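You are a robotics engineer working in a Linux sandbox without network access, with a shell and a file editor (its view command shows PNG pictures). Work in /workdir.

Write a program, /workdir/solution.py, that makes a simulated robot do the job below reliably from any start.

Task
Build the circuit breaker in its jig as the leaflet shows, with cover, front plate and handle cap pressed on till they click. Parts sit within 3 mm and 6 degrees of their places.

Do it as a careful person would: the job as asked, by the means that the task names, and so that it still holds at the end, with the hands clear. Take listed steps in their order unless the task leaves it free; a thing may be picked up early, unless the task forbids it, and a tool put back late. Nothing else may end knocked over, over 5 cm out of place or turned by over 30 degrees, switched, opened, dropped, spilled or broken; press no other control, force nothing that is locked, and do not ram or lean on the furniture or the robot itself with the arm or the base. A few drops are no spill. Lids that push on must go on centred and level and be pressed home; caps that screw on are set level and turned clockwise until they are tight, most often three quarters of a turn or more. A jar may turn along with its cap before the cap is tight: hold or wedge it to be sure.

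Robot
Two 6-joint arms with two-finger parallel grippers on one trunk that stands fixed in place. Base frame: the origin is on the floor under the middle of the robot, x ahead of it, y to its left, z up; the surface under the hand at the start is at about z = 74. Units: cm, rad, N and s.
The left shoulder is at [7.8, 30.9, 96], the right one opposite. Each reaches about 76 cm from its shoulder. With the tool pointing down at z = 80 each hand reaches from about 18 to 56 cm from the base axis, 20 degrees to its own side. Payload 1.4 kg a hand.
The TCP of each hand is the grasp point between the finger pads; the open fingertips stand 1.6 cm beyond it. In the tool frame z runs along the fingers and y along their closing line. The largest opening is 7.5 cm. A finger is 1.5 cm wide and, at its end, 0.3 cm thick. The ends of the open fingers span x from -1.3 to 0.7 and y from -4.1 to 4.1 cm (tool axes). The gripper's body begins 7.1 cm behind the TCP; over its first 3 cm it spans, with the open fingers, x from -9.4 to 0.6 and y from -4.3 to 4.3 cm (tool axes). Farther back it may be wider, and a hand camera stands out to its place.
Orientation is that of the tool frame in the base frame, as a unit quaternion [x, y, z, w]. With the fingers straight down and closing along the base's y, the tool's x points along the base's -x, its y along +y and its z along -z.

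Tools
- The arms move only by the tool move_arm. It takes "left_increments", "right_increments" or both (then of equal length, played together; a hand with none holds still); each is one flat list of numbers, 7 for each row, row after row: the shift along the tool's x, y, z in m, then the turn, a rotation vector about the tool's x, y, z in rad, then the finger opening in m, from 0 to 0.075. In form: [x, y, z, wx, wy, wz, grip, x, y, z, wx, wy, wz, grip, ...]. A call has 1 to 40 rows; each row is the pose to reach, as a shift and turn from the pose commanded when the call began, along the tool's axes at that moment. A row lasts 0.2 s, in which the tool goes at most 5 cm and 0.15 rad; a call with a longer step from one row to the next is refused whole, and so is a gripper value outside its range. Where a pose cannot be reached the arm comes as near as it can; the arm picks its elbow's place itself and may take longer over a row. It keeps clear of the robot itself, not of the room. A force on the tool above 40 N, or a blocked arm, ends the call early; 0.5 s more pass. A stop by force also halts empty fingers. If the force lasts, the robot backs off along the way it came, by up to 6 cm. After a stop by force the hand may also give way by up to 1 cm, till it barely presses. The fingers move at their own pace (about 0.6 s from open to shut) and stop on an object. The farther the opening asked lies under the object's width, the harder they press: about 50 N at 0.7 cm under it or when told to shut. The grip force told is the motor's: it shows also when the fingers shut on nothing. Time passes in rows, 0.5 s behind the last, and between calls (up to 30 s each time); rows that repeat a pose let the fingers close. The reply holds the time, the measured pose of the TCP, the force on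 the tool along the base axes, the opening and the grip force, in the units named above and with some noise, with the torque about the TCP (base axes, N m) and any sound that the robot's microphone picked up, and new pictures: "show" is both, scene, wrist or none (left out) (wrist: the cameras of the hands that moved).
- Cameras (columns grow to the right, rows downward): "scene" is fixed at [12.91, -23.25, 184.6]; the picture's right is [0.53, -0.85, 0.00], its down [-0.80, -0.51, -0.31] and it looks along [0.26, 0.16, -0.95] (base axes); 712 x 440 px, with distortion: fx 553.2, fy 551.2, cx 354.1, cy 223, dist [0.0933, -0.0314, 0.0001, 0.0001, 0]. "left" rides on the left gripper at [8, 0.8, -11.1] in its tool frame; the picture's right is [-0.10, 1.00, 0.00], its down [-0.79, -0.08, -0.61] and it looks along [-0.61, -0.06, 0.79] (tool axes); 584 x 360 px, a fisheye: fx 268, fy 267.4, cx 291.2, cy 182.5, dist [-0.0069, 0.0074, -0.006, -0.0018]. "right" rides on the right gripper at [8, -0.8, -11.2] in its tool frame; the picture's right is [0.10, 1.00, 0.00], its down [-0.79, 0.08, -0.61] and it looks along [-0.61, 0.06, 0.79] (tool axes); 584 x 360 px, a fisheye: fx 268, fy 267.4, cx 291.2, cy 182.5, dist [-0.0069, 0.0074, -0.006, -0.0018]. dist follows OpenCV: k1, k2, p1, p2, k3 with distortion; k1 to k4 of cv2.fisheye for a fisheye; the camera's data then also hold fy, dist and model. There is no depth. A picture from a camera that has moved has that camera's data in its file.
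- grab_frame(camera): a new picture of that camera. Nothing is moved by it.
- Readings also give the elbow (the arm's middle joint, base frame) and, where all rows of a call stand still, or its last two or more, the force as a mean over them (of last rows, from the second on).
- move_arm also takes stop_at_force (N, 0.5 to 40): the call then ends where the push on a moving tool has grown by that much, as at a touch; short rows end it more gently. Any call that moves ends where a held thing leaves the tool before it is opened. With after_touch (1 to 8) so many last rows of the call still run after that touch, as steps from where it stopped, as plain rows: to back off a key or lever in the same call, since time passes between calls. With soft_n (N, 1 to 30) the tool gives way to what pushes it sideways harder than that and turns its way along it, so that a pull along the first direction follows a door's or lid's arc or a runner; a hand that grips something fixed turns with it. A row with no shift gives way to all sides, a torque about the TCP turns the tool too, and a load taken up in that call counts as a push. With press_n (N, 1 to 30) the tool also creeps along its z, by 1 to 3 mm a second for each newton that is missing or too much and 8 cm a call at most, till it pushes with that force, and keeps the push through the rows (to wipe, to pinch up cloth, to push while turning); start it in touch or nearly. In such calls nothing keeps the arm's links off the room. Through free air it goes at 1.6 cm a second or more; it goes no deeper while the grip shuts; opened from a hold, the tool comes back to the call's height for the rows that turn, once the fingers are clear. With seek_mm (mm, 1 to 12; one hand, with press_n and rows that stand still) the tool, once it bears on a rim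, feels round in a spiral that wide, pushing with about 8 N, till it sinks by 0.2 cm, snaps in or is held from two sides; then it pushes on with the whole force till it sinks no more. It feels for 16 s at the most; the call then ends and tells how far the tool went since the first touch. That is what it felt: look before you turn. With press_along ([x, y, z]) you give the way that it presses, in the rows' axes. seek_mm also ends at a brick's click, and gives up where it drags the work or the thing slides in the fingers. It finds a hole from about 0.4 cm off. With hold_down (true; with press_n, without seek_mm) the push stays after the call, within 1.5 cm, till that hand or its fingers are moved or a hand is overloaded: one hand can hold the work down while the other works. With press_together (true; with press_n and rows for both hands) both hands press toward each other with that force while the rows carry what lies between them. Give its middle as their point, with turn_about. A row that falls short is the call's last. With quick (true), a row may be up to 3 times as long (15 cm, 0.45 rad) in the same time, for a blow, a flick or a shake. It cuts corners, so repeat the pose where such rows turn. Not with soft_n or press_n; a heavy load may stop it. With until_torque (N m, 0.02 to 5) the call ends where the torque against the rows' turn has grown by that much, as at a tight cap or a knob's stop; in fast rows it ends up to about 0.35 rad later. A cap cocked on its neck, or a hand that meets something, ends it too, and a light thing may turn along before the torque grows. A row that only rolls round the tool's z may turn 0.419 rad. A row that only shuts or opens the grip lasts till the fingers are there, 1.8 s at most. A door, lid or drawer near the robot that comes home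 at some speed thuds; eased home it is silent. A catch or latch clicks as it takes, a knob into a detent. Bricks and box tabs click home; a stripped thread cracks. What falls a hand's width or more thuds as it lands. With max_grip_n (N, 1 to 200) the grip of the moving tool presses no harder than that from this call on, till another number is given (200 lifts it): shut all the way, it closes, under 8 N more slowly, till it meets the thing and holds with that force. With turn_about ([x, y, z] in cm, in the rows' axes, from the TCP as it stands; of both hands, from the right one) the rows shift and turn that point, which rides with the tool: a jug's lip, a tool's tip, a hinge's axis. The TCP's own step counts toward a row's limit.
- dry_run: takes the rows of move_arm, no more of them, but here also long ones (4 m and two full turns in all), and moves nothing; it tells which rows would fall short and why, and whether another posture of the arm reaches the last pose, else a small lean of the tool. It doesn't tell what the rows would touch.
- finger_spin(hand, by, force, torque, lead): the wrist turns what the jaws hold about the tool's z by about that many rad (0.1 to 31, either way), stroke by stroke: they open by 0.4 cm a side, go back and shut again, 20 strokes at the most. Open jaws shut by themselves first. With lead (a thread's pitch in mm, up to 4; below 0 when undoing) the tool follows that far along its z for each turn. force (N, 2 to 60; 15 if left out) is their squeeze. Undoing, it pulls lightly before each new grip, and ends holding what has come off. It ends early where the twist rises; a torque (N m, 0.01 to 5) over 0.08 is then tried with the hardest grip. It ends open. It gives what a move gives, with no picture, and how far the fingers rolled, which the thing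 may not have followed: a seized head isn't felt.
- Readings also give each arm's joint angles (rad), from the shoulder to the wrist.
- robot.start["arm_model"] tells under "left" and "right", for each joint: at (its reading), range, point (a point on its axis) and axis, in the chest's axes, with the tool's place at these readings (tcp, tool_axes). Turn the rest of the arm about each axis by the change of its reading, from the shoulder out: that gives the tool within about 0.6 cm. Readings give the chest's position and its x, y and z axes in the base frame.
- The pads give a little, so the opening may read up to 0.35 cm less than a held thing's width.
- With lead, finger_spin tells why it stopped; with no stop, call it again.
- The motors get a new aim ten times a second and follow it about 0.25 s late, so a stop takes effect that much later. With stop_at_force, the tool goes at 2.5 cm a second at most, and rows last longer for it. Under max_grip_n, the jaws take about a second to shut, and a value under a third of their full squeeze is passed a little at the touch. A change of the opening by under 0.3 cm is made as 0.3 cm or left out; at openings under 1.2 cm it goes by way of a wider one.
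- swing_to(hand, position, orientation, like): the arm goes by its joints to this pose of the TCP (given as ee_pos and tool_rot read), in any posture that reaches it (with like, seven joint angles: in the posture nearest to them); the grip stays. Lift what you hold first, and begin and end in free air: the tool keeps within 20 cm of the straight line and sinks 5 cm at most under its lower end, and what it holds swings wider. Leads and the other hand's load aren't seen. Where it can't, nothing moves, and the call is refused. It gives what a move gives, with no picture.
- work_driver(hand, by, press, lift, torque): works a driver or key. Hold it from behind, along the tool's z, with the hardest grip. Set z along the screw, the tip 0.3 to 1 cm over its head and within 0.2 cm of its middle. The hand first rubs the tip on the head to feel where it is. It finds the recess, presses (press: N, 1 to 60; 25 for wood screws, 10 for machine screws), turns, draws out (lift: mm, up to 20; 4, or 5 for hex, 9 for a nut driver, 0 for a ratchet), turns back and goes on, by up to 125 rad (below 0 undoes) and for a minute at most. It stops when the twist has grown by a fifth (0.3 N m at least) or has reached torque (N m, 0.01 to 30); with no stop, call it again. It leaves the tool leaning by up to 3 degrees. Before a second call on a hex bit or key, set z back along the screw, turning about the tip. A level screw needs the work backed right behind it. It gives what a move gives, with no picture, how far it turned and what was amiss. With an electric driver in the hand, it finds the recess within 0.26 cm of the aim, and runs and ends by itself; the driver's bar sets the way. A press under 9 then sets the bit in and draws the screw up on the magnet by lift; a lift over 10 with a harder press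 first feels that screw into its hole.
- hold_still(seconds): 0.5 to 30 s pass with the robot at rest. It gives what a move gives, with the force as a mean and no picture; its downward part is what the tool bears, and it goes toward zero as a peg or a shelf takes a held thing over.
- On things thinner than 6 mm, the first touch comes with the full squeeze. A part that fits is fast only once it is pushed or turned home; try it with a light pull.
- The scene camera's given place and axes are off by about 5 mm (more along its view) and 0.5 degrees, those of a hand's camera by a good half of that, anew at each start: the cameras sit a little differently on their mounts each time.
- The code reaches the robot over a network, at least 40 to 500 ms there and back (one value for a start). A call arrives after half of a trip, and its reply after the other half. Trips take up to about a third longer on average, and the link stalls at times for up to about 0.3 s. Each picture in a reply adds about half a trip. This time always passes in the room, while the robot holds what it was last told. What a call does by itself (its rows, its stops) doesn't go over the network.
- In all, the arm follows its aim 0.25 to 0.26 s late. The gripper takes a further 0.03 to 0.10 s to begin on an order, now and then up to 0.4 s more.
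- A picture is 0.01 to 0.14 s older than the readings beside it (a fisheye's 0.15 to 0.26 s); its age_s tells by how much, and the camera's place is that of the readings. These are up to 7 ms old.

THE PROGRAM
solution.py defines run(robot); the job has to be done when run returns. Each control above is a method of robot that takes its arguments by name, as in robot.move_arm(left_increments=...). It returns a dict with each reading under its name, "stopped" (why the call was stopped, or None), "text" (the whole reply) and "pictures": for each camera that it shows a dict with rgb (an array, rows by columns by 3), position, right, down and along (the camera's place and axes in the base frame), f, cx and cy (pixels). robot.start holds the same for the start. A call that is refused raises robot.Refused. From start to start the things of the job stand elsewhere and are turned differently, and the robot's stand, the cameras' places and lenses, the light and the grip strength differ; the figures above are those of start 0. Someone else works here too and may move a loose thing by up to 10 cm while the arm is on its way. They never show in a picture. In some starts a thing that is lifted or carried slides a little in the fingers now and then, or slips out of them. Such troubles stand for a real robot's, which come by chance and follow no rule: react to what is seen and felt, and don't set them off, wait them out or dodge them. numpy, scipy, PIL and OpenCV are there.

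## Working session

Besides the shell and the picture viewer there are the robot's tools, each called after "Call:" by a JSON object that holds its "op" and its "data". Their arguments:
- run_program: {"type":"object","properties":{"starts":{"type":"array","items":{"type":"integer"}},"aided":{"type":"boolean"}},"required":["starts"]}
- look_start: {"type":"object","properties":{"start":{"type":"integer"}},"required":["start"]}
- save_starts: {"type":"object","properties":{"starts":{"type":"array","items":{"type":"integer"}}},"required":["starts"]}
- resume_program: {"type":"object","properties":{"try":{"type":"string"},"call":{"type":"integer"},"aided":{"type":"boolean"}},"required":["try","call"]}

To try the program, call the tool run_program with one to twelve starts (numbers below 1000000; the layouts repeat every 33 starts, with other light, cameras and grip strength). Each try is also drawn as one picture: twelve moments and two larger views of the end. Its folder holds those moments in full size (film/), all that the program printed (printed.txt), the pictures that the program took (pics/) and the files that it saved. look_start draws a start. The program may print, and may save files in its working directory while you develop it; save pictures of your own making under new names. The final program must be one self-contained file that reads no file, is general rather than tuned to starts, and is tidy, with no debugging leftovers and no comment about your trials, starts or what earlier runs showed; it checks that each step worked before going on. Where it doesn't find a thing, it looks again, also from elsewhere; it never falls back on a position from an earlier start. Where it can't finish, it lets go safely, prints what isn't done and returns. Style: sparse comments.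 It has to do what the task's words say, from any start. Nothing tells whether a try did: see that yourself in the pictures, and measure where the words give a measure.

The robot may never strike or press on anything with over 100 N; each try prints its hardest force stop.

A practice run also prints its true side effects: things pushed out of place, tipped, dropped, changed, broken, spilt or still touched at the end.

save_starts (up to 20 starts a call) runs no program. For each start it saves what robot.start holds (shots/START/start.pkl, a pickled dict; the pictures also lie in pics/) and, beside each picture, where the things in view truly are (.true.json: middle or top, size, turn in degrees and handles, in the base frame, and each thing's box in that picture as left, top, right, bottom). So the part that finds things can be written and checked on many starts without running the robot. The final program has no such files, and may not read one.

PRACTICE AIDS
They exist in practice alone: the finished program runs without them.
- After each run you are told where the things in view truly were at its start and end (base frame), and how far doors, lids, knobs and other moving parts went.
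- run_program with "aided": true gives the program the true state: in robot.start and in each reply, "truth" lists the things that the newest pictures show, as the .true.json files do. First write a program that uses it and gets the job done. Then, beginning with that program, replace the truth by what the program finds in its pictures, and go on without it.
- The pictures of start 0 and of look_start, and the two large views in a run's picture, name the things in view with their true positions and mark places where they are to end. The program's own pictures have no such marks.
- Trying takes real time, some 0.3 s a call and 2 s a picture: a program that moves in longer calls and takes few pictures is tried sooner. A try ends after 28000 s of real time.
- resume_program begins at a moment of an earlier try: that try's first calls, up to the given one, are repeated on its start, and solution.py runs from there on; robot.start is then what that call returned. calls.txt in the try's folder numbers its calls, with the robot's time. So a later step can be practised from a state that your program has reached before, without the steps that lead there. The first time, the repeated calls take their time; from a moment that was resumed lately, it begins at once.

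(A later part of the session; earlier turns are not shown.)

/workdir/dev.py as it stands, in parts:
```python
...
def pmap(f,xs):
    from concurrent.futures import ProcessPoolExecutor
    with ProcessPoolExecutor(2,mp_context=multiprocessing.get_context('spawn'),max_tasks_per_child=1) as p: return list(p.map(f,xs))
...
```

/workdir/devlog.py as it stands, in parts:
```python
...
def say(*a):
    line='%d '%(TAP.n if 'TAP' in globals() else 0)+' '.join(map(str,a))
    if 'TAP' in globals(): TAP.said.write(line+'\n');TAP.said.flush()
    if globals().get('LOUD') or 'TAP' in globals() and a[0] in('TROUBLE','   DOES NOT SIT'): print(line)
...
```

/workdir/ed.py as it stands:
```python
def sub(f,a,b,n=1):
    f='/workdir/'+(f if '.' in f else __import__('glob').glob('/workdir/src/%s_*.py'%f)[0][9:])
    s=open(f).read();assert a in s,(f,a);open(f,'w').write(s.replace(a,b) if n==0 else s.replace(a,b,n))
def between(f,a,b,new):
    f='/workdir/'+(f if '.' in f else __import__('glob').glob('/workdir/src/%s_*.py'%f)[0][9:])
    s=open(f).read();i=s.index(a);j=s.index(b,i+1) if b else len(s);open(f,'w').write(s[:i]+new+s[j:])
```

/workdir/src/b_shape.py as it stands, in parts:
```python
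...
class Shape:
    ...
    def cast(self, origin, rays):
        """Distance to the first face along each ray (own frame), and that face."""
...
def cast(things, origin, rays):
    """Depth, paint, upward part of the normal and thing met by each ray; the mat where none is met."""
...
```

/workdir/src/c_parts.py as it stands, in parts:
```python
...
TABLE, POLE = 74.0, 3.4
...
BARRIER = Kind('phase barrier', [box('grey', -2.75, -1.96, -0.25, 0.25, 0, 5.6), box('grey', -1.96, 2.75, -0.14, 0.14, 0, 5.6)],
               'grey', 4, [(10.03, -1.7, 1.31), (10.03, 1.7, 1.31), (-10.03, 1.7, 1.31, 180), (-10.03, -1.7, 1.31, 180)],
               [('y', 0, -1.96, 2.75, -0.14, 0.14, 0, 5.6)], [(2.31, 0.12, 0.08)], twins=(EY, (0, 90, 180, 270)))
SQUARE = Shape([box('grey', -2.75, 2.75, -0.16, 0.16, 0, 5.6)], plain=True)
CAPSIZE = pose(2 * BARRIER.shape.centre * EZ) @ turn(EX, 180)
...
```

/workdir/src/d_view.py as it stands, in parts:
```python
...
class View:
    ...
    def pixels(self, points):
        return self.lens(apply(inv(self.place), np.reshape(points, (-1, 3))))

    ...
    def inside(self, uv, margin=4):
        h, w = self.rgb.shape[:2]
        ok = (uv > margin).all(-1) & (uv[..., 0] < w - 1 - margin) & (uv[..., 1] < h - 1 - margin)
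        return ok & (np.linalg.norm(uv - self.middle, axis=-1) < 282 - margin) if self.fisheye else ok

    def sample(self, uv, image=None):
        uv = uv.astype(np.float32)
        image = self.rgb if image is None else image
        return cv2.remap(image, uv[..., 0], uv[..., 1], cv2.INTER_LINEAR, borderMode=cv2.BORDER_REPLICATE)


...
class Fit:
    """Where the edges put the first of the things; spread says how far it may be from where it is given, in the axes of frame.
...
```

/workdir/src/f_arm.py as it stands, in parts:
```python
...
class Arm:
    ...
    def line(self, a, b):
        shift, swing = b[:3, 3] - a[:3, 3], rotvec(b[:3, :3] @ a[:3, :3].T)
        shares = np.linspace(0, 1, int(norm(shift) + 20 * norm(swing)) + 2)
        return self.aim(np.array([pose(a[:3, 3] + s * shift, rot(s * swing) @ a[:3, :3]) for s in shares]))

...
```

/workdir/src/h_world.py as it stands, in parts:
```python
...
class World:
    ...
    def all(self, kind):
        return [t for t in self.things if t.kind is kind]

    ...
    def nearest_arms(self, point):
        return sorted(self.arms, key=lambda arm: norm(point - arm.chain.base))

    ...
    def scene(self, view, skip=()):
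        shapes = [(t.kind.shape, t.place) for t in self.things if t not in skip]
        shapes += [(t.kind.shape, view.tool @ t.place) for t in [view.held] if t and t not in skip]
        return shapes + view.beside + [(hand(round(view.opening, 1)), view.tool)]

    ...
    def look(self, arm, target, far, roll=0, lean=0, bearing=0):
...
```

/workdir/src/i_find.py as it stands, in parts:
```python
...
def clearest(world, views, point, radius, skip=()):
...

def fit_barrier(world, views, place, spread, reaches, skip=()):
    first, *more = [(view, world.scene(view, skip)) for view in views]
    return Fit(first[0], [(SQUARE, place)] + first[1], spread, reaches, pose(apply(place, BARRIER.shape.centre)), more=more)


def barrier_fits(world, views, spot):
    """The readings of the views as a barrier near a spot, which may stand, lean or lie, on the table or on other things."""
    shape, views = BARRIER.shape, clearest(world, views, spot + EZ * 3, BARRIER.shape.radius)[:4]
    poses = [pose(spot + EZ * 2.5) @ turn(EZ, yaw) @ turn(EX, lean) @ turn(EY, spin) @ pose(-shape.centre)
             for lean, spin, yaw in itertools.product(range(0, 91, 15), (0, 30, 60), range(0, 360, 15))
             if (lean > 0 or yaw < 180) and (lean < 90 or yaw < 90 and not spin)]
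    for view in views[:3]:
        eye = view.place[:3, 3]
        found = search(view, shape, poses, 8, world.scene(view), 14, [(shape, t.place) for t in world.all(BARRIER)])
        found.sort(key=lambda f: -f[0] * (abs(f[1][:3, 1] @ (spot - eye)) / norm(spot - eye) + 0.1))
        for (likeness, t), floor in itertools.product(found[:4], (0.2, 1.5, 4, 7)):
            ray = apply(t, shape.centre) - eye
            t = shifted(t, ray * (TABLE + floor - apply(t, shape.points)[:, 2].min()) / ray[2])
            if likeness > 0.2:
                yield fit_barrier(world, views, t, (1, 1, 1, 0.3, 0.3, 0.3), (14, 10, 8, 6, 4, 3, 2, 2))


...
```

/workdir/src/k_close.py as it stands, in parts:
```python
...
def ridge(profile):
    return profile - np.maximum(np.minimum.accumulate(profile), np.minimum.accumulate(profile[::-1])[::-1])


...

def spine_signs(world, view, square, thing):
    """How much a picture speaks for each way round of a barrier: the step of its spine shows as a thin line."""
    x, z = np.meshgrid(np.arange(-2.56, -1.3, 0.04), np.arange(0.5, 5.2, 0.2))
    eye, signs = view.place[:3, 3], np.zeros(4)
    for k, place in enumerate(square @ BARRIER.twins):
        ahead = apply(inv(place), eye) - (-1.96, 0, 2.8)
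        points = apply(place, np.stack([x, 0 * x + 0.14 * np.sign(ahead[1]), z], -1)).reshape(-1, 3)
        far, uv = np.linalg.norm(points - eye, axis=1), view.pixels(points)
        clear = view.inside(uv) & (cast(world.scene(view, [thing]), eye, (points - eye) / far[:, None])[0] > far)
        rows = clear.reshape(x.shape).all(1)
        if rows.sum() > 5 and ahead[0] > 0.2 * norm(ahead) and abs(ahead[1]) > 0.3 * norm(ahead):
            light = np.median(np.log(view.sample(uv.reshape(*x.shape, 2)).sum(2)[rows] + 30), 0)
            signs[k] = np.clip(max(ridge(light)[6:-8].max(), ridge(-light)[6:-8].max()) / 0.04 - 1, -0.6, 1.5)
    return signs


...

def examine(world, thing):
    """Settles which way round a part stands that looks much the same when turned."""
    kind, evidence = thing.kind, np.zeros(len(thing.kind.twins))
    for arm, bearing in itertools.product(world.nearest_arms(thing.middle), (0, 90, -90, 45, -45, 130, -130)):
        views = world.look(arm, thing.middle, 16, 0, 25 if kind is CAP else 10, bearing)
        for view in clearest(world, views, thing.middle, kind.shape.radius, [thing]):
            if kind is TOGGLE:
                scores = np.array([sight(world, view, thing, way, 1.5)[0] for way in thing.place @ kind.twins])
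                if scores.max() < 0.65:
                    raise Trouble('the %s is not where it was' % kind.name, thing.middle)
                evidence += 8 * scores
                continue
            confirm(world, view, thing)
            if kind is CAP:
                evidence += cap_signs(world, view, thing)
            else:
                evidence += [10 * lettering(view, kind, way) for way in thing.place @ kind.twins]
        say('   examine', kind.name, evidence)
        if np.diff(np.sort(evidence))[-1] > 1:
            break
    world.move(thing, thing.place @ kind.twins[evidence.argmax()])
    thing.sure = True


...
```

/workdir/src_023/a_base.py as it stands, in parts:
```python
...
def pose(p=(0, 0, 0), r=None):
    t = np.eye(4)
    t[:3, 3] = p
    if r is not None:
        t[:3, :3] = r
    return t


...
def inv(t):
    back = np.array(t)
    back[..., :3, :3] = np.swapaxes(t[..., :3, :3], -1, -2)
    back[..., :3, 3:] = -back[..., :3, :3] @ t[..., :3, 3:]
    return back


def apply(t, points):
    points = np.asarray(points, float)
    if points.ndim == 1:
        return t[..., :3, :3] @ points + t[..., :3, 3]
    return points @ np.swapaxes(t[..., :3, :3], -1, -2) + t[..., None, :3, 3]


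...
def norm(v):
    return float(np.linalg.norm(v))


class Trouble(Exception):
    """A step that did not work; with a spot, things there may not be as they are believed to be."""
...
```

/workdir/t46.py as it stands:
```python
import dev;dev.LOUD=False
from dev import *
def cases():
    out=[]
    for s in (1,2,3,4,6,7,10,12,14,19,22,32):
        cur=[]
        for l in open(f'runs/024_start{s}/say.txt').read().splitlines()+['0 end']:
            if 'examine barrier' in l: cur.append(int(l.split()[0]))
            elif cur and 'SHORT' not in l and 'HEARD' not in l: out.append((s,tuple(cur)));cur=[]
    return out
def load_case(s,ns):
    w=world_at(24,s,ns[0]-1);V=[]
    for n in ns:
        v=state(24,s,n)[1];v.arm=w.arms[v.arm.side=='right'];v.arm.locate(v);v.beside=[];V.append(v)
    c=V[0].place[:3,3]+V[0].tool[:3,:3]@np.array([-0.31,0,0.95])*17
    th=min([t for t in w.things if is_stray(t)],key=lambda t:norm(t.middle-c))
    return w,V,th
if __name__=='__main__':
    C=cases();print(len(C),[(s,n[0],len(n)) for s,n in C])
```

```bash
cd /workdir && python3 - <<'E'
from ed import *
between('k','def spine_signs','def examine(world','''def spine_step(world, view, thing, place):
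    """How much a picture speaks for a barrier lying that way round: the step of its spine shows as a thin line."""
    x, z = np.meshgrid(np.arange(-2.56, -1.3, 0.04), np.arange(0.5, 5.2, 0.2))
    eye = view.place[:3, 3]
    ahead = apply(inv(place), eye) - (-1.96, 0, 2.8)
    points = apply(place, np.stack([x, 0 * x + 0.14 * np.sign(ahead[1]), z], -1)).reshape(-1, 3)
    far, uv = np.linalg.norm(points - eye, axis=1), view.pixels(points)
    clear = view.inside(uv) & (cast(world.scene(view, [thing]), eye, (points - eye) / far[:, None])[0] > far)
    rows = clear.reshape(x.shape).all(1)
    if rows.sum() < 6 or ahead[0] < 0.2 * norm(ahead) or abs(ahead[1]) < 0.3 * norm(ahead):
        return 0
    light = np.median(np.log(view.sample(uv.reshape(*x.shape, 2)).sum(2)[rows] + 30), 0)
    return np.clip(max(ridge(light)[6:-8].max(), ridge(-light)[6:-8].max()) / 0.04 - 1, -0.5, 1.5)


def top_edge(view, place):
    """How thick the top of a standing barrier shows at its one end, in the middle and at its other end."""
    x, y = np.meshgrid(np.linspace(-2.6, 2.6, 53), np.linspace(-0.46, 0.46, 47), indexing='ij')
    light = view.sample(view.pixels(apply(place, np.stack([x, y, 0 * x + 5.6], -1))).reshape(*x.shape, 2))[..., ::2].sum(2)
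    slopes = [np.gradient(zone.mean(0)) for zone in (light[:5], light[12:-12], light[-5:])]
    return np.array([(slope[23:].argmin() + 23 - slope[:23].argmax()) * 0.02 for slope in slopes])


def examine_barrier(world, thing):
    """Finds anew, from near by, how a stray barrier lies and where its spine is."""
    middle, views = thing.middle, []
    for arm, bearing in itertools.product(world.nearest_arms(middle), (0, 45, -45, 90, -90, 130, -130)):
        if len(views) < 5:
            views += clearest(world, world.look(arm, middle, 17, 0, 20, bearing), middle, 2, [thing])
    world.things.remove(thing)
    fit = max(barrier_fits(world, views, np.r_[middle[:2], TABLE]), key=lambda f: f.score * f.seen, default=None)
    if not fit or fit.score < 0.4:
        raise Trouble('the phase barrier is not where it was', middle)
    world.things.append(thing)
    thing.local = max(fit.place @ BARRIER.twins, key=lambda t: t[2, 2])
    places = [fit_barrier(world, [view], thing.place, (0.4, 0.4, 0.2, 0.03, 0.03, 0.03), [thing]).place for view in views]
    evidence = np.sum([[spine_step(world, view, thing, way) for way in place @ BARRIER.twins] for view, place in zip(views, places)], 0)
    say('   barrier %.2f' % fit.score, thing.middle, thing.place[2, :3], evidence)
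    if thing.place[2, 2] > 0.8:
        thick = np.median([top_edge(view, place) for view, place in zip(views, places)], 0)
        evidence = evidence + 3 * np.array([(1, -0.5, -0.5), (0.4, 0.4, 0.4), (-0.5, -0.5, 1), (0, 0, 0)]) @ (thick - 0.3) / 0.2 - (1, 2, 1, 0)
        say('   top', thick, evidence)
    place = thing.place @ BARRIER.twins[evidence.argmax()]
    thing.local, thing.sure = place if place[2, 2] > 0 else place @ CAPSIZE, True


''')
sub('i','''def fit_barrier(world, views, place, spread, reaches, skip=()):
    first, *more = [(view, world.scene(view, skip)) for view in views]
    return Fit(first[0], [(SQUARE, place)] + first[1], spread, reaches, pose(apply(place, BARRIER.shape.centre)), more=more)
''','''def fit_barrier(world, views, place, spread, skip=()):
    (view, others), *more = [(view, world.scene(view, skip)) for view in views]
    return Fit(view, [(SQUARE, place)] + others, spread, (14, 10, 8, 6, 4, 3, 2, 2), pose(apply(place, SQUARE.centre)), more=more)
''')
sub('i',"(1, 1, 1, 0.3, 0.3, 0.3), (14, 10, 8, 6, 4, 3, 2, 2))","(1, 1, 1, 0.3, 0.3, 0.3))")
E
cat > t47.py <<'E'
import dev;dev.LOUD=False
from dev import *
from t46 import *
def job(c):
    s,ns=c;w,V,th=load_case(s,ns[:5]);V0=list(V)
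    w.look=lambda *a:[V.pop(0)] if V else []
    out=[];dev.say=lambda *a:out.append(' '.join(map(str,a)))
    try: examine_barrier(w,th)
    except Trouble as e: return '%d:%d gone'%(s,ns[0])
    return '%d:%d'%(s,ns[0])+' '.join(out)
if __name__=='__main__':
    pick={(1,57),(1,100),(1,193),(2,57),(2,157),(3,57),(3,100),(3,196),(4,56),(4,102),(4,205),(4,457),(6,57),(6,235),(7,57),(7,111),(7,420),(10,57),(12,57),(12,140),(12,439),(14,57),(14,389),(19,56),(19,189),(22,56),(22,131)}
    for t in pmap(job,[c for c in cases() if (c[0],c[1][0]) in pick]): print(t)
E
python3 t47.py
```

```text
1:57   barrier 0.74 [40.75 19.48 77.41] [-0.    0.04  1.  ] [ 1.43  0.    0.   -0.5 ]    top [0.54 0.28 0.28] [ 4.33 -0.8  -2.95 -0.5 ]
1:100   barrier 0.71 [42.15 12.36 76.15] [0.03 0.67 0.74] [ 0.    0.   -0.5   0.28]
1:193   barrier 0.59 [51.1   3.01 73.93] [-0.02  1.    0.08] [-0.5  4.5 -0.5  0. ]
2:57   barrier 0.76 [45.5  21.71 77.37] [0.19 0.01 0.98] [ 1.   0.  -0.5 -1. ]    top [0.54 0.3  0.28] [ 3.75 -0.68 -3.6  -1.  ]
2:157   barrier 0.72 [48.51 32.63 74.21] [0.01 1.   0.03] [-1.   1.5 -0.5 -1. ]
3:57   barrier 0.70 [36.54 14.2  77.48] [ 0.   -0.03  1.  ] [ 3.   0.   0.  -0.5]    top [0.54 0.28 0.3 ] [ 5.75 -0.68 -2.65 -0.5 ]
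3:100   barrier 0.61 [40.11  4.98 76.9 ] [-0.01  0.    1.  ] [-1.   0.   1.5 -1.5]    top [0.42 0.24 0.32] [ 0.1  -1.52  0.35 -1.5 ]
3:196 gone
4:56   barrier 0.68 [50.08 28.09 77.32] [ 0.01 -0.04  1.  ] [ 0.    0.   -0.33  0.  ]    top [0.54 0.3  0.28] [ 2.75 -0.68 -3.43  0.  ]
4:102   barrier 0.61 [48.23 21.4  76.76] [-0.01  0.01  1.  ] [-0.5   0.   -0.23 -0.04]    top [0.28 0.32 0.28] [-1.8  -2.12 -1.53 -0.04]
4:205   barrier 0.80 [48.35 21.75 76.76] [-0.   -0.01  1.  ] [ 0.    0.   -0.25 -0.71]    top [0.3  0.28 0.3 ] [-0.85 -2.12 -1.1  -0.71]
4:457   barrier 0.71 [31.98  3.3  76.92] [-0.01 -0.01  1.  ] [-0.5  0.   0.  -0.5]    top [0.32 0.28 0.28] [-0.9  -2.12 -1.3  -0.5 ]
6:57   barrier 0.42 [46.22  4.57 77.09] [-0.01  0.12  0.99] [ 1.5   0.   -0.9   0.02]    top [0.26 0.18 0.18] [ 1.7  -3.68 -2.5   0.02]
6:235 gone
7:57   barrier 0.80 [41.98 23.36 77.34] [-0.01  0.    1.  ] [ 1.5   0.   -0.47 -1.5 ]    top [0.52 0.26 0.3 ] [ 4.1  -0.92 -2.82 -1.5 ]
7:111   barrier 0.74 [48.79  8.64 76.72] [-0.   -0.01  1.  ] [-0.5   0.   -0.5  -0.52]    top [0.3  0.28 0.28] [-1.2  -2.24 -1.65 -0.52]
7:420   barrier 0.75 [38.31  4.83 76.7 ] [-0.   -0.01  1.  ] [ 0.    0.   -0.5   1.26]    top [0.26 0.28 0.28] [-1.3  -2.48 -1.35  1.26]
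10:57   barrier 0.76 [41.3  12.96 76.93] [-0.01  0.    1.  ] [-0.95  0.   -0.5  -1.5 ]    top [0.3  0.28 0.28] [-1.65 -2.24 -1.65 -1.5 ]
12:57   barrier 0.69 [37.78 16.99 76.91] [0.01 0.   1.  ] [-1.    0.   -0.81 -0.99]    top [0.32 0.3  0.3 ] [-1.7  -1.88 -1.96 -0.99]
12:140   barrier 0.70 [44.92 11.97 76.66] [ 0.   -0.01  1.  ] [-0.5   0.   -0.5  -0.92]    top [0.3  0.28 0.28] [-1.2  -2.24 -1.65 -0.92]
12:439 gone
14:57   barrier 0.80 [35.56 19.47 77.51] [0.   0.01 1.  ] [-0.5  0.  -0.5 -1. ]    top [0.54 0.3  0.3 ] [ 2.1  -0.56 -3.3  -1.  ]
14:389   barrier 0.51 [33.37  9.86 77.1 ] [-0.    0.01  1.  ] [-0.31  0.   -0.33 -0.3 ]    top [0.3 0.3 0.3] [-1.31 -2.   -1.33 -0.3 ]
19:56   barrier 0.60 [42.89 30.17 77.18] [-0.   -0.03  1.  ] [ 0.   0.  -0.5  0. ]    top [0.56 0.3  0.3 ] [ 2.9  -0.44 -3.45  0.  ]
19:189   barrier 0.55 [42.8  30.27 77.19] [-0.    0.01  1.  ] [ 1.5  0.  -0.5  1. ]    top [0.56 0.32 0.32] [ 4.1 -0.2 -3.3  1. ]
22:56   barrier 0.67 [44.39 33.02 75.66] [-0.02  0.9   0.44] [ 1.17 -0.5  -1.   -0.5 ]
22:131   barrier 0.58 [47.64 35.04 74.7 ] [-0.02  1.    0.09] [ 1.5 -1.  -1.  -0.5]
```

```bash
cd /workdir && ls && wc -l src/*.py && cat build.sh && ls runs | tail -30
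```

```text
an1.py
ba.py
brief.py
build.sh
cal37.pkl
crops.py
dev.py
devlog.py
ed.py
fake.py
fit2.py
fit3.py
fit4.py
fit5.py
fit6.py
fit7.py
fit_finger.pkl
fitfinger.py
fitpart.py
fk2.py
fkfit.py
fuse1.py
fuse2.py
geo.py
jigm.py
old
only.py
p1.py
p2.py
p3.py
partm.py
pics
py
redo.py
runs
shots
shrink.py
sight.pkl
slam0.py
solution.py
src
src_016
src_017
src_018
src_020
src_021
src_023
start0
stat_end.py
stat_sight.py
stats1.py
stock
swell.pkl
t1.py
t10.py
t11.py
t12.py
t13.py
t14.py
t15.py
t16.py
t17.py
t18.py
t19.py
t2.py
t20.py
t21.py
t22.py
t23.py
t24.py
t25.py
t26.py
t27.py
t28.pkl
t28.py
t29.pkl
t29.py
t3.py
t30.pkl
t30.py
t31.py
t31.txt
t4.py
t40.py
t41.py
t42.py
t43.py
t44.py
t45.py
t46.py
t47.py
t5.py
t6.py
t7.py
t8.py
t9.py
tones.py
v
x1.py
x2.py
x3.py
x4.py
x5.py
xlib.py
   110 src/a_base.py
   124 src/b_shape.py
   157 src/c_parts.py
   196 src/d_view.py
    80 src/e_chain.py
   186 src/f_arm.py
    82 src/g_relief.py
   176 src/h_world.py
   305 src/i_find.py
   343 src/j_plan.py
   425 src/k_close.py
   397 src/l_work.py
  2581 total
#!/bin/bash
cd /workdir; cat src/*.py "$@" > solution.py
022_start22
022_start3
022_start32
022_start4
022_start6
022_start7
023_start27
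023_start29
023_start30
023_start35
023_start39
023_start41
023_start43
023_start44
023_start49
023_start55
023_start58
023_start65
024_start1
024_start10
024_start12
024_start14
024_start19
024_start2
024_start22
024_start3
024_start32
024_start4
024_start6
024_start7
```

```bash
cd /workdir && cat src/j_plan.py
```

```text
# ---------------------------------------------------------------- planning a move

PAD = np.array([(x, 0, z) for z in np.arange(1.58, -0.8, -0.1) for x in np.arange(0.55, finger_at(z)[1], -0.1)])
LEANS = [*range(-180, 180, 10), -45, -35, 35, 45]
SPREADS = (0.3, 0.9, 1.5, 2.2)
BENCH = pose((50, 0, TABLE + 20))
DICE = np.random.default_rng(0)


class Grasps:
    """The ways to hold a kind of part: the tool's poses in the part's frame, before and after the fingers shut.

    Askew they reach farther: as they shut they turn the part into line, or tilt a barrier in its slot.
    """

    def __init__(self, kind, askew, rest):
        found, self.kind = [], kind
        for n, (axes, reluctance, *bounds) in enumerate(kind.holds):
            lo, hi = np.reshape(bounds, (3, 2)).T
            for axis, lean, flip in itertools.product(map('xyz'.index, axes), LEANS, (0, 180)):
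                tool = turn(EZ, 90 * (axis == 0)) @ turn(EX, 90 * (axis == 2)) @ turn(EY, lean) @ DOWN @ turn(EZ, flip)
                ticks = [np.linspace(a, b, 2 * int((b - a) / 1.2) + 3) for a, b in zip(lo, hi)]
                ticks[2], ticks[axis] = np.arange(hi[2] - 0.1, lo[2], -0.2), [(lo[axis] + hi[axis]) / 2]
                tips = np.array(list(itertools.product(*ticks)))
                tools = shifted(np.tile(tool, (len(tips), 1, 1)), tips - 1.63 * tool[:3, 2])
                pads = apply(tools, PAD)
                on = ((pads > lo) & (pads < hi)).all(2)
                area = on.sum(1) * 0.01 + 1e-9
                middle = (pads * on[..., None]).sum(1) * 0.01 / area[:, None]
                cost = reluctance + 1.2 / area + 0.3 * np.linalg.norm((middle - kind.balance)[:, :2], axis=1)
                width, across = (hi - lo)[[axis, 1 - axis]]
                span = width + min(across, 3) * abs(np.sin(np.radians(askew)))
                for i in np.flatnonzero((area > 0.7) & (on[:, -len(PAD) // 8:].mean(1) < 0.2)):
                    about, pivot = (EX, pose(EZ * 0.75)) if kind is BARRIER else (kind.rests[rest][2, :3], pose(middle[i]))
                    slanted = pivot @ turn(about, askew) @ inv(pivot) @ tools[i]
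                    found.append((slanted, tools[i], width, span, cost[i] + abs(askew) / 10, hash((n, axis, lean, flip))))
        self.poses, self.shut, self.width, self.span, self.cost, self.family = map(np.array, zip(*found))

    @functools.lru_cache(None)
    def lying(self, rest):
        """How much wider than the part the fingers may open round it as it lies (0: they don't fit), and the gap under them."""
        place = BENCH @ self.kind.rests[rest]
        relief, tools, (spread, gap) = Relief([(self.kind.shape, place, 0)]), place @ self.poses, np.zeros((2, len(self.cost)))
        i = np.flatnonzero((tools[:, 2, 2] < -0.3) & (np.abs(tools[:, 2, 1]) < 0.2))
        gap[i] = relief.gap(tools[i], np.minimum(self.span[i] + SPREADS[0] + 0.2, OPEN))
        i = np.flatnonzero(gap > 0.2)
        for more in SPREADS[1:]:
            i = i[relief.gap(tools[i], np.minimum(self.span[i] + more + 0.2, OPEN)) > 0.2]
            spread[i] = more
        return spread, gap

    def usable(self, rest):
        return self.lying(rest)[0] > 0

    def fitting(self, place, relief, i):
        """For the grasps i of a part that lies there: the cost of how tight it is, and the opening to come with."""
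        tools, (own, gap) = place @ self.poses[i], self.lying(rest_of(self.kind, place))
        spread, left = np.zeros(len(i)), np.flatnonzero(own[i] > 0)
        for more in SPREADS:
            left = left[(own[i[left]] >= more) & (relief.gap(tools[left], np.minimum(self.span[i[left]] + more, OPEN)) > 0.2)]
            spread[left] = more
        cost = np.where(spread > 0.5, 0.5 / np.maximum(spread, 0.5) ** 2, np.inf) + 2 * np.maximum(0.6 - gap[i], 0)
        return cost, np.minimum(self.span[i] + spread, OPEN)

    def leaders(self, cost, each=1):
        """The cheapest grasps of each family."""
        order = np.argsort(cost)[:np.isfinite(cost).sum()]
        return np.array([i for f in np.unique(self.family[order]) for i in order[self.family[order] == f][:each]], int)


class Pinches(Grasps):
    """The ways to take up a barrier that has fallen over: by its edges, with the fingertips on the table."""

    def __init__(self):
        ways = itertools.product((0.7, 1.3), (-90, 90), range(-45, 46, 15), (0, 180))
        poses = np.array([pose(EZ * z) @ turn(EX, side + lean) @ turn(EZ, 90) @ DOWN @ turn(EZ, flip) @ pose(EZ * -1.5)
                          for z, side, lean, flip in ways])
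        self.poses, self.shut = np.vstack([poses, CAPSIZE @ poses]), np.vstack([poses, poses])
        self.kind, self.family, self.cost = BARRIER, np.arange(len(self.poses)), np.zeros(len(self.poses))
        self.width = self.span = self.cost + 2 * BARRIER.shape.hi[0]

    def lying(self, rest):
        return np.full(len(self.poses), SPREADS[-1]), np.ones(len(self.poses))

    def fitting(self, place, relief, i):
        cost, opening = super().fitting(shifted(place, EZ * 0.6), relief, i)
        return np.where((abs(place[2, 0]) < 0.35) & ((place @ self.poses[i])[:, 2, 2] < -0.6), cost, np.inf), opening


known_grasps, PINCHES = functools.lru_cache(None)(Grasps), Pinches()


def grasps_of(kind):
    return known_grasps(kind, 0, 0)


def righted(place):
    """Where the fingers leave a barrier that leans a little, as they shut on its top."""
    top = pose(apply(place, (0, 0, 5)))
    upright = top @ pose(r=rot(np.cross(place[:3, 1], EZ) * -np.arcsin(place[2, 1]) / np.hypot(*place[:2, 1]))) @ inv(top) @ place
    return shifted(upright, EZ * (place - upright)[2, 3])


def ways_to_take(thing, askew):
    if has_fallen(thing):
        return PINCHES
    ways = known_grasps(thing.kind, askew, rest_of(thing.kind, thing.place) if askew else 0)
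    if is_stray(thing):
        ways, lying = copy.copy(ways), ways.lying
        ways.poses, ways.lying = inv(thing.place) @ righted(thing.place) @ ways.poses, lying
    return ways


def is_stray(thing):
    return thing.kind is BARRIER and not thing.host


def has_fallen(thing):
    return is_stray(thing) and (abs(thing.place[2, 1]) > 0.5 or thing.place[2, 2] < 0.7)


def rest_of(kind, place):
    return int(np.argmax([rest[2, :3] @ place[2, :3] for rest in kind.rests]))


def strain(arm, tools, rise, fussy=1.0):
    """What it costs to work at these poses and up to that far over them. A stretched arm is unsteady."""
    low, high, lean = arm.aim(tools), arm.aim(shifted(tools, EZ * rise)), tilt(tools @ DOWN)
    room = np.minimum(arm.chain.room(low), arm.chain.room(high))
    awkward = (lean / 45) ** 2 + (lean / 60) ** 6 + 8 * np.maximum(0.8 - np.minimum(low, high)[..., 2], 0) ** 2
    return np.where(room > 0.03, fussy * awkward + 0.03 / np.maximum(room, 0.03), np.inf)


class Plan:
    """One move of a part with one hand: to its seat (goal in the jig, with a drop), to the table or to the other hand (onward)."""

    def __init__(self, cost, thing, arm=None, grasps=None, i=0, opening=0, goal=None, drop=None, onward=None):
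        self.cost, self.thing, self.arm, self.opening = cost, thing, arm, opening
        self.goal, self.drop, self.onward = goal, drop, onward
        if grasps:
            self.grasp, self.shut, self.width, self.span = grasps.poses[i], grasps.shut[i], grasps.width[i], grasps.span[i]
            self.grasps, self.family = grasps, grasps.family[i]

    def shun(self):
        self.grasps.cost[self.grasps.family == self.family] += 0.6


def cheapest(plans):
    return min(plans, key=lambda plan: plan.cost)


def seatings(world, kind, seat):
    """For each arm and each way round: (arm, goal, cost of each grasp, how far each must let the part drop)."""
    grasps, relief, found = grasps_of(kind), world.relief(), []
    for goal, arm in itertools.product(seat @ np.array(kind.turns), world.arms):
        tools = world.jig.place @ goal @ grasps.poses
        cost, drop = np.full((2, len(tools)), np.inf)
        i = np.flatnonzero(grasps.usable(0))
        cost[i] = grasps.cost[i] + strain(arm, tools[i], kind.gates[0, 0] + 3, 5 if kind.clicks else 2)
        i = i[np.isfinite(cost[i])]
        drop[i] = np.maximum(0.15 - relief.holding(tools[i], grasps.width[i]), 0)
        cost[drop > kind.drop + 0.15] = np.inf
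        i = np.flatnonzero(np.isfinite(cost))
        worst = np.minimum(*[relief.holding(tools[i] @ pose(EX * s), grasps.width[i]) for s in (-0.25, 0.25)])
        cost[i] += 2 * np.clip(0.4 - worst - kind.drop, 0, 0.6) + drop[i] + 12 * np.maximum(drop[i] - kind.drop, 0)
        found.append((arm, goal, cost, drop))
    return found


def takings(world, thing, grasps, relief):
    """The cost of each grasp for each arm where the thing lies, and the openings."""
    i = np.flatnonzero(grasps.usable(rest_of(thing.kind, thing.place)))
    cost, opening = np.full((2, len(grasps.cost)), np.inf), np.zeros(len(grasps.cost))
    cost[:, i] = [strain(arm, thing.place @ grasps.poses[i], 2.5) for arm in world.arms]
    i = np.flatnonzero(np.isfinite(cost).any(0))
    tight, opening[i] = grasps.fitting(thing.place, relief, i)
    cost[:, i] += tight
    return dict(zip(world.arms, cost)), opening


def direct(world, thing, seated, askew=0):
    if has_fallen(thing):
        return Plan(np.inf, thing)
    grasps, plans = ways_to_take(thing, askew), []
    taken, opening = takings(world, thing, grasps, world.relief([thing]))
    for arm, goal, cost, drop in seated:
        i = np.argmin(cost + taken[arm])
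        plans.append(Plan(cost[i] + taken[arm][i] + abs(askew) / 5, thing, arm, grasps, i, opening[i], goal, drop[i]))
    return cheapest(plans)


def free_spots(world, kind, relief):
    bare = relief.over(GROUND[..., None, :], relief.fine) >= 0
    clear = np.minimum(cv2.distanceTransform(bare.astype(np.uint8), cv2.DIST_L2, 3) * CELL, world.inland - 1)
    x, y, _ = np.moveaxis(GROUND, -1, 0)
    merit = np.minimum(clear - norm(np.ptp(kind.shape.points, axis=0)[:2]) / 2, 4) - np.hypot(x - 40, y / 2) / 50
    merit[(x < 25) | (x > 58) | (np.abs(y) > 45)], spots = -9, []
    while len(spots) < 16 and merit.max() > 0.6:
        spots.append(GROUND.reshape(-1, 3)[merit.argmax()])
        merit[np.linalg.norm(GROUND - spots[-1], axis=2) < 8] = -9
    return spots


def relay(world, thing, seated=(), rest=0, askew=0, skip=()):
    """The best move to a free spot on the table; with seated, the first of the two that bring the part to its seat."""
    kind, relief = thing.kind, world.relief([thing, *skip])
    grasps, lying = ways_to_take(thing, askew), kind.rests[rest]
    taken, opening = takings(world, thing, grasps, relief)
    over = np.cross(lying[:3, :3] @ thing.place[2, :3], EZ)  # a part that is turned over is left to fall the last bit
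    tipped = pose(r=rot(over * 0.25)) @ lying
    tipped = shifted(tipped, -EZ * apply(tipped, kind.shape.points)[:, 2].min())
    spots = np.array([shifted(turn(EZ, a), spot) @ pose(-apply(lying, kind.shape.centre) * (1, 1, 0))
                      for spot in free_spots(world, kind, relief) for a in range(0, 360, 15)]).reshape(-1, 4, 4)

    def legs(ways, options, posture, each):
        found = [(arm, ways.leaders(np.where(ways.usable(rest), cost, np.inf), each), cost) for arm, cost in options]
        return [(arm, ways, posture, i, cost[i] + strain(arm, spots[:, None] @ posture @ ways.shut[i], 2.5))
                for arm, i, cost in found if len(i)]

    def checked(found, k):
        results = []
        for arm, ways, posture, i, cost in found:
            few = np.argsort(cost[k])[:8]
            total = cost[k, few] + ways.fitting(spots[k] @ posture, relief, i[few])[0]
            results.append((total.min(), arm, i[few[total.argmin()]]))
        return min(results, key=lambda r: r[0])

    best = Plan(np.inf, thing)
    first = len(spots) and legs(grasps, [(arm, cost + grasps.cost) for arm, cost in taken.items()], tipped, 2)
    second = first and legs(grasps_of(kind), [(arm, cost) for arm, _, cost, _ in seated], lying, 1)
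    if not first or seated and not second:
        return best
    far = np.linalg.norm(spots[:, :3, 3] - thing.place[:3, 3], axis=1)
    extra = 1 + (far / 100 if seated else DICE.random(len(spots)) + 9 * (far < 8))
    bound = extra + 0.5 * np.min([leg[-1].min(1) for leg in first], 0) + np.min([leg[-1].min(1) for leg in second] or [0], 0)
    for k in np.argsort(bound)[:60]:
        if bound[k] < best.cost:
            cost, arm, i = checked(first, k)
            total = extra[k] + 0.5 * cost + (checked(second, k)[0] if seated else 0)
            if total < best.cost:
                best = Plan(total, thing, arm, grasps, i, opening[i], spots[k] @ tipped)
    return best


def detour(world, thing, seated, askew):
    """A move to a spot from where the part can be brought to its seat in two more; else one that rights it a little."""
    kind, best = thing.kind, Plan(np.inf, thing)
    rests = [k for k in np.argsort([-rest[2, 2] for rest in kind.rests]) if kind.rests[k][2, 2] > thing.place[2, 2] - 0.1]
    for rest in rests:
        for _ in range(6):
            plan = relay(world, thing, rest=rest, askew=askew)
            if np.isinf(plan.cost):
                break
            onward = relay(world, Thing(kind, plan.goal), seated, skip=[thing]).cost
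            plan.cost += min(onward, 20 - 3 * kind.rests[rest][2, 2] - norm((plan.goal - thing.place)[2, :3]))
            best = cheapest([best, plan])
            if best.cost < 6:
                return best
    return best


def extent(tools, opening, way):
    """How far along that way the hand takes up room at each of these poses."""
    own = way @ tools[:, :3, :3]
    return tools[:, :3, 3] @ way + np.maximum((own @ HAND_POINTS.T).max(1) + 1.2, (own @ finger_points(opening).T).max(1) + 0.5)


def passing(world, thing, askew, taker, goal, cost, drop):
    """The best move of a barrier to the other hand, with a plane between the two hands."""
    giver, relief, best, flat = world.other(taker), world.relief([thing]), Plan(np.inf, thing), has_fallen(thing)
    first, second = ways_to_take(thing, askew), grasps_of(BARRIER)
    taken, opening = takings(world, thing, first, relief)
    i, j = np.flatnonzero(np.isfinite(taken[giver])), np.flatnonzero(np.isfinite(cost))
    meetings = list(itertools.product((30, 38, 46), (-7, 0, 7), range(-90, 91, 30) if flat else (-25, 0, 25)))
    for bearing in range(0, 360, 90) if len(i) and len(j) else ():
        ways = [(turn(EZ, bearing) @ turn(EY, -rise))[:3, 0] for rise in (0, 8, 16, 30, 40, 45)]
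        ends = np.array([extent(first.shut[i], opening[i].max(), way) for way in ways]) - 0.8 * flat
        begins = np.array([-extent(second.poses[j], 2.5, -way) for way in ways])
        borders = np.arange(-2, 7, 0.2)[:, None, None]
        for x, y, yaw in meetings if (ends.min(1) < begins.max(1)).any() else ():
            place = pose((x, y, TABLE + 13)) @ turn(EZ, yaw - bearing - 90 * np.sign(giver.chain.base[1]))
            offered = place @ first.shut[i]
            giving = (first.cost + taken[giver])[i] + strain(giver, offered, 1, 0.2)
            giving[relief.over(apply(offered, HAND_POINTS[::3]), relief.wide) < 2] = np.inf
            giving = np.where(ends < borders, giving, np.inf).reshape(-1, len(i))
            taking = np.where(begins > borders, cost[j] + strain(taker, place @ second.poses[j], 6, 0.3), np.inf).reshape(-1, len(j))
            totals = 2 + abs(yaw) / 100 + giving.min(1) + taking.min(1)
            k = totals.argmin()
            if totals[k] < best.cost:
                a, b = i[giving[k].argmin()], j[taking[k].argmin()]
                onward = Plan(0, thing, taker, second, b, 2.5, goal, drop[b])
                best = Plan(totals[k], thing, giver, first, a, opening[a], place, onward=onward)
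    return best


def by_stages(world, things, seated, best):
    """Tries the ways over other spots on the table, and moving a neighbour away, while the best plan is poor."""
    for askew, enough in ((0, 3.2), (15, 7), (-15, 7), (30, 12), (-30, 12)):
        if best.cost > enough:
            best = cheapest([best] + [relay(world, thing, seated, 0, askew) for thing in things])
    for thing in things:
        for askew, enough in ((0, 7), (15, 30), (-15, 30), (30, 30), (-30, 30)):
            if best.cost > enough:
                best = cheapest([best, detour(world, thing, seated, askew)])
        others = [t for t in world.loose() if t is not thing and norm(t.middle - thing.middle) < 20]
        for other in sorted(others, key=lambda t: norm(t.middle - thing.middle)):
            if np.isinf(best.cost) and any(np.isfinite(relay(world, thing, seated, 0, a, [other]).cost) for a in (0, 15, -15)):
                best = relay(world, other, rest=rest_of(other.kind, other.place))
    return best


def by_hands(world, things, seated, best, seat):
    """A barrier changes hands in the air, or comes over from the slot beside its seat. If it has fallen askew, it is laid flat."""
    for askew, enough in ((0, 7), (4, 13), (-4, 13), (7, 20), (-7, 20)):
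        if best.cost > enough:
            best = cheapest([best] + [direct(world, thing, seated, askew) for thing in things])
        if best.cost > enough:
            best = cheapest([best] + [passing(world, thing, askew, *seating) for thing in things for seating in seated])
    beside = world.occupant(BARRIER, shifted(seat, EY * POLE))
    if beside and np.isinf(best.cost):
        best = direct(world, beside, seated)
    for thing in filter(is_stray, things):
        if np.isinf(best.cost) and not has_fallen(thing):
            best = relay(world, thing, seated)
        for way in sorted(thing.place @ BARRIER.twins, key=lambda t: t[2, 2] + 0.1 * DICE.random()):
            if np.isinf(best.cost):
                thing.local, thing.sure = way, False
                best = relay(world, thing, rest=int(np.argmax([rest[2, 1] * way[2, 1] for rest in BARRIER.rests])))
    return best


def plan_move(world, things, seat):
    """The next move that brings one of these parts nearer to the seat."""
    seated = seatings(world, things[0].kind, seat)
    if not np.isfinite([cost for _, _, cost, _ in seated]).any():
        raise Trouble('its place cannot be reached')
    best = cheapest(direct(world, thing, seated) for thing in things)
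    best = by_hands(world, things, seated, best, seat) if things[0].kind is BARRIER else by_stages(world, things, seated, best)
    if np.isinf(best.cost):
        raise Trouble('it cannot be taken hold of where it lies', things[0].middle)
    return best
```

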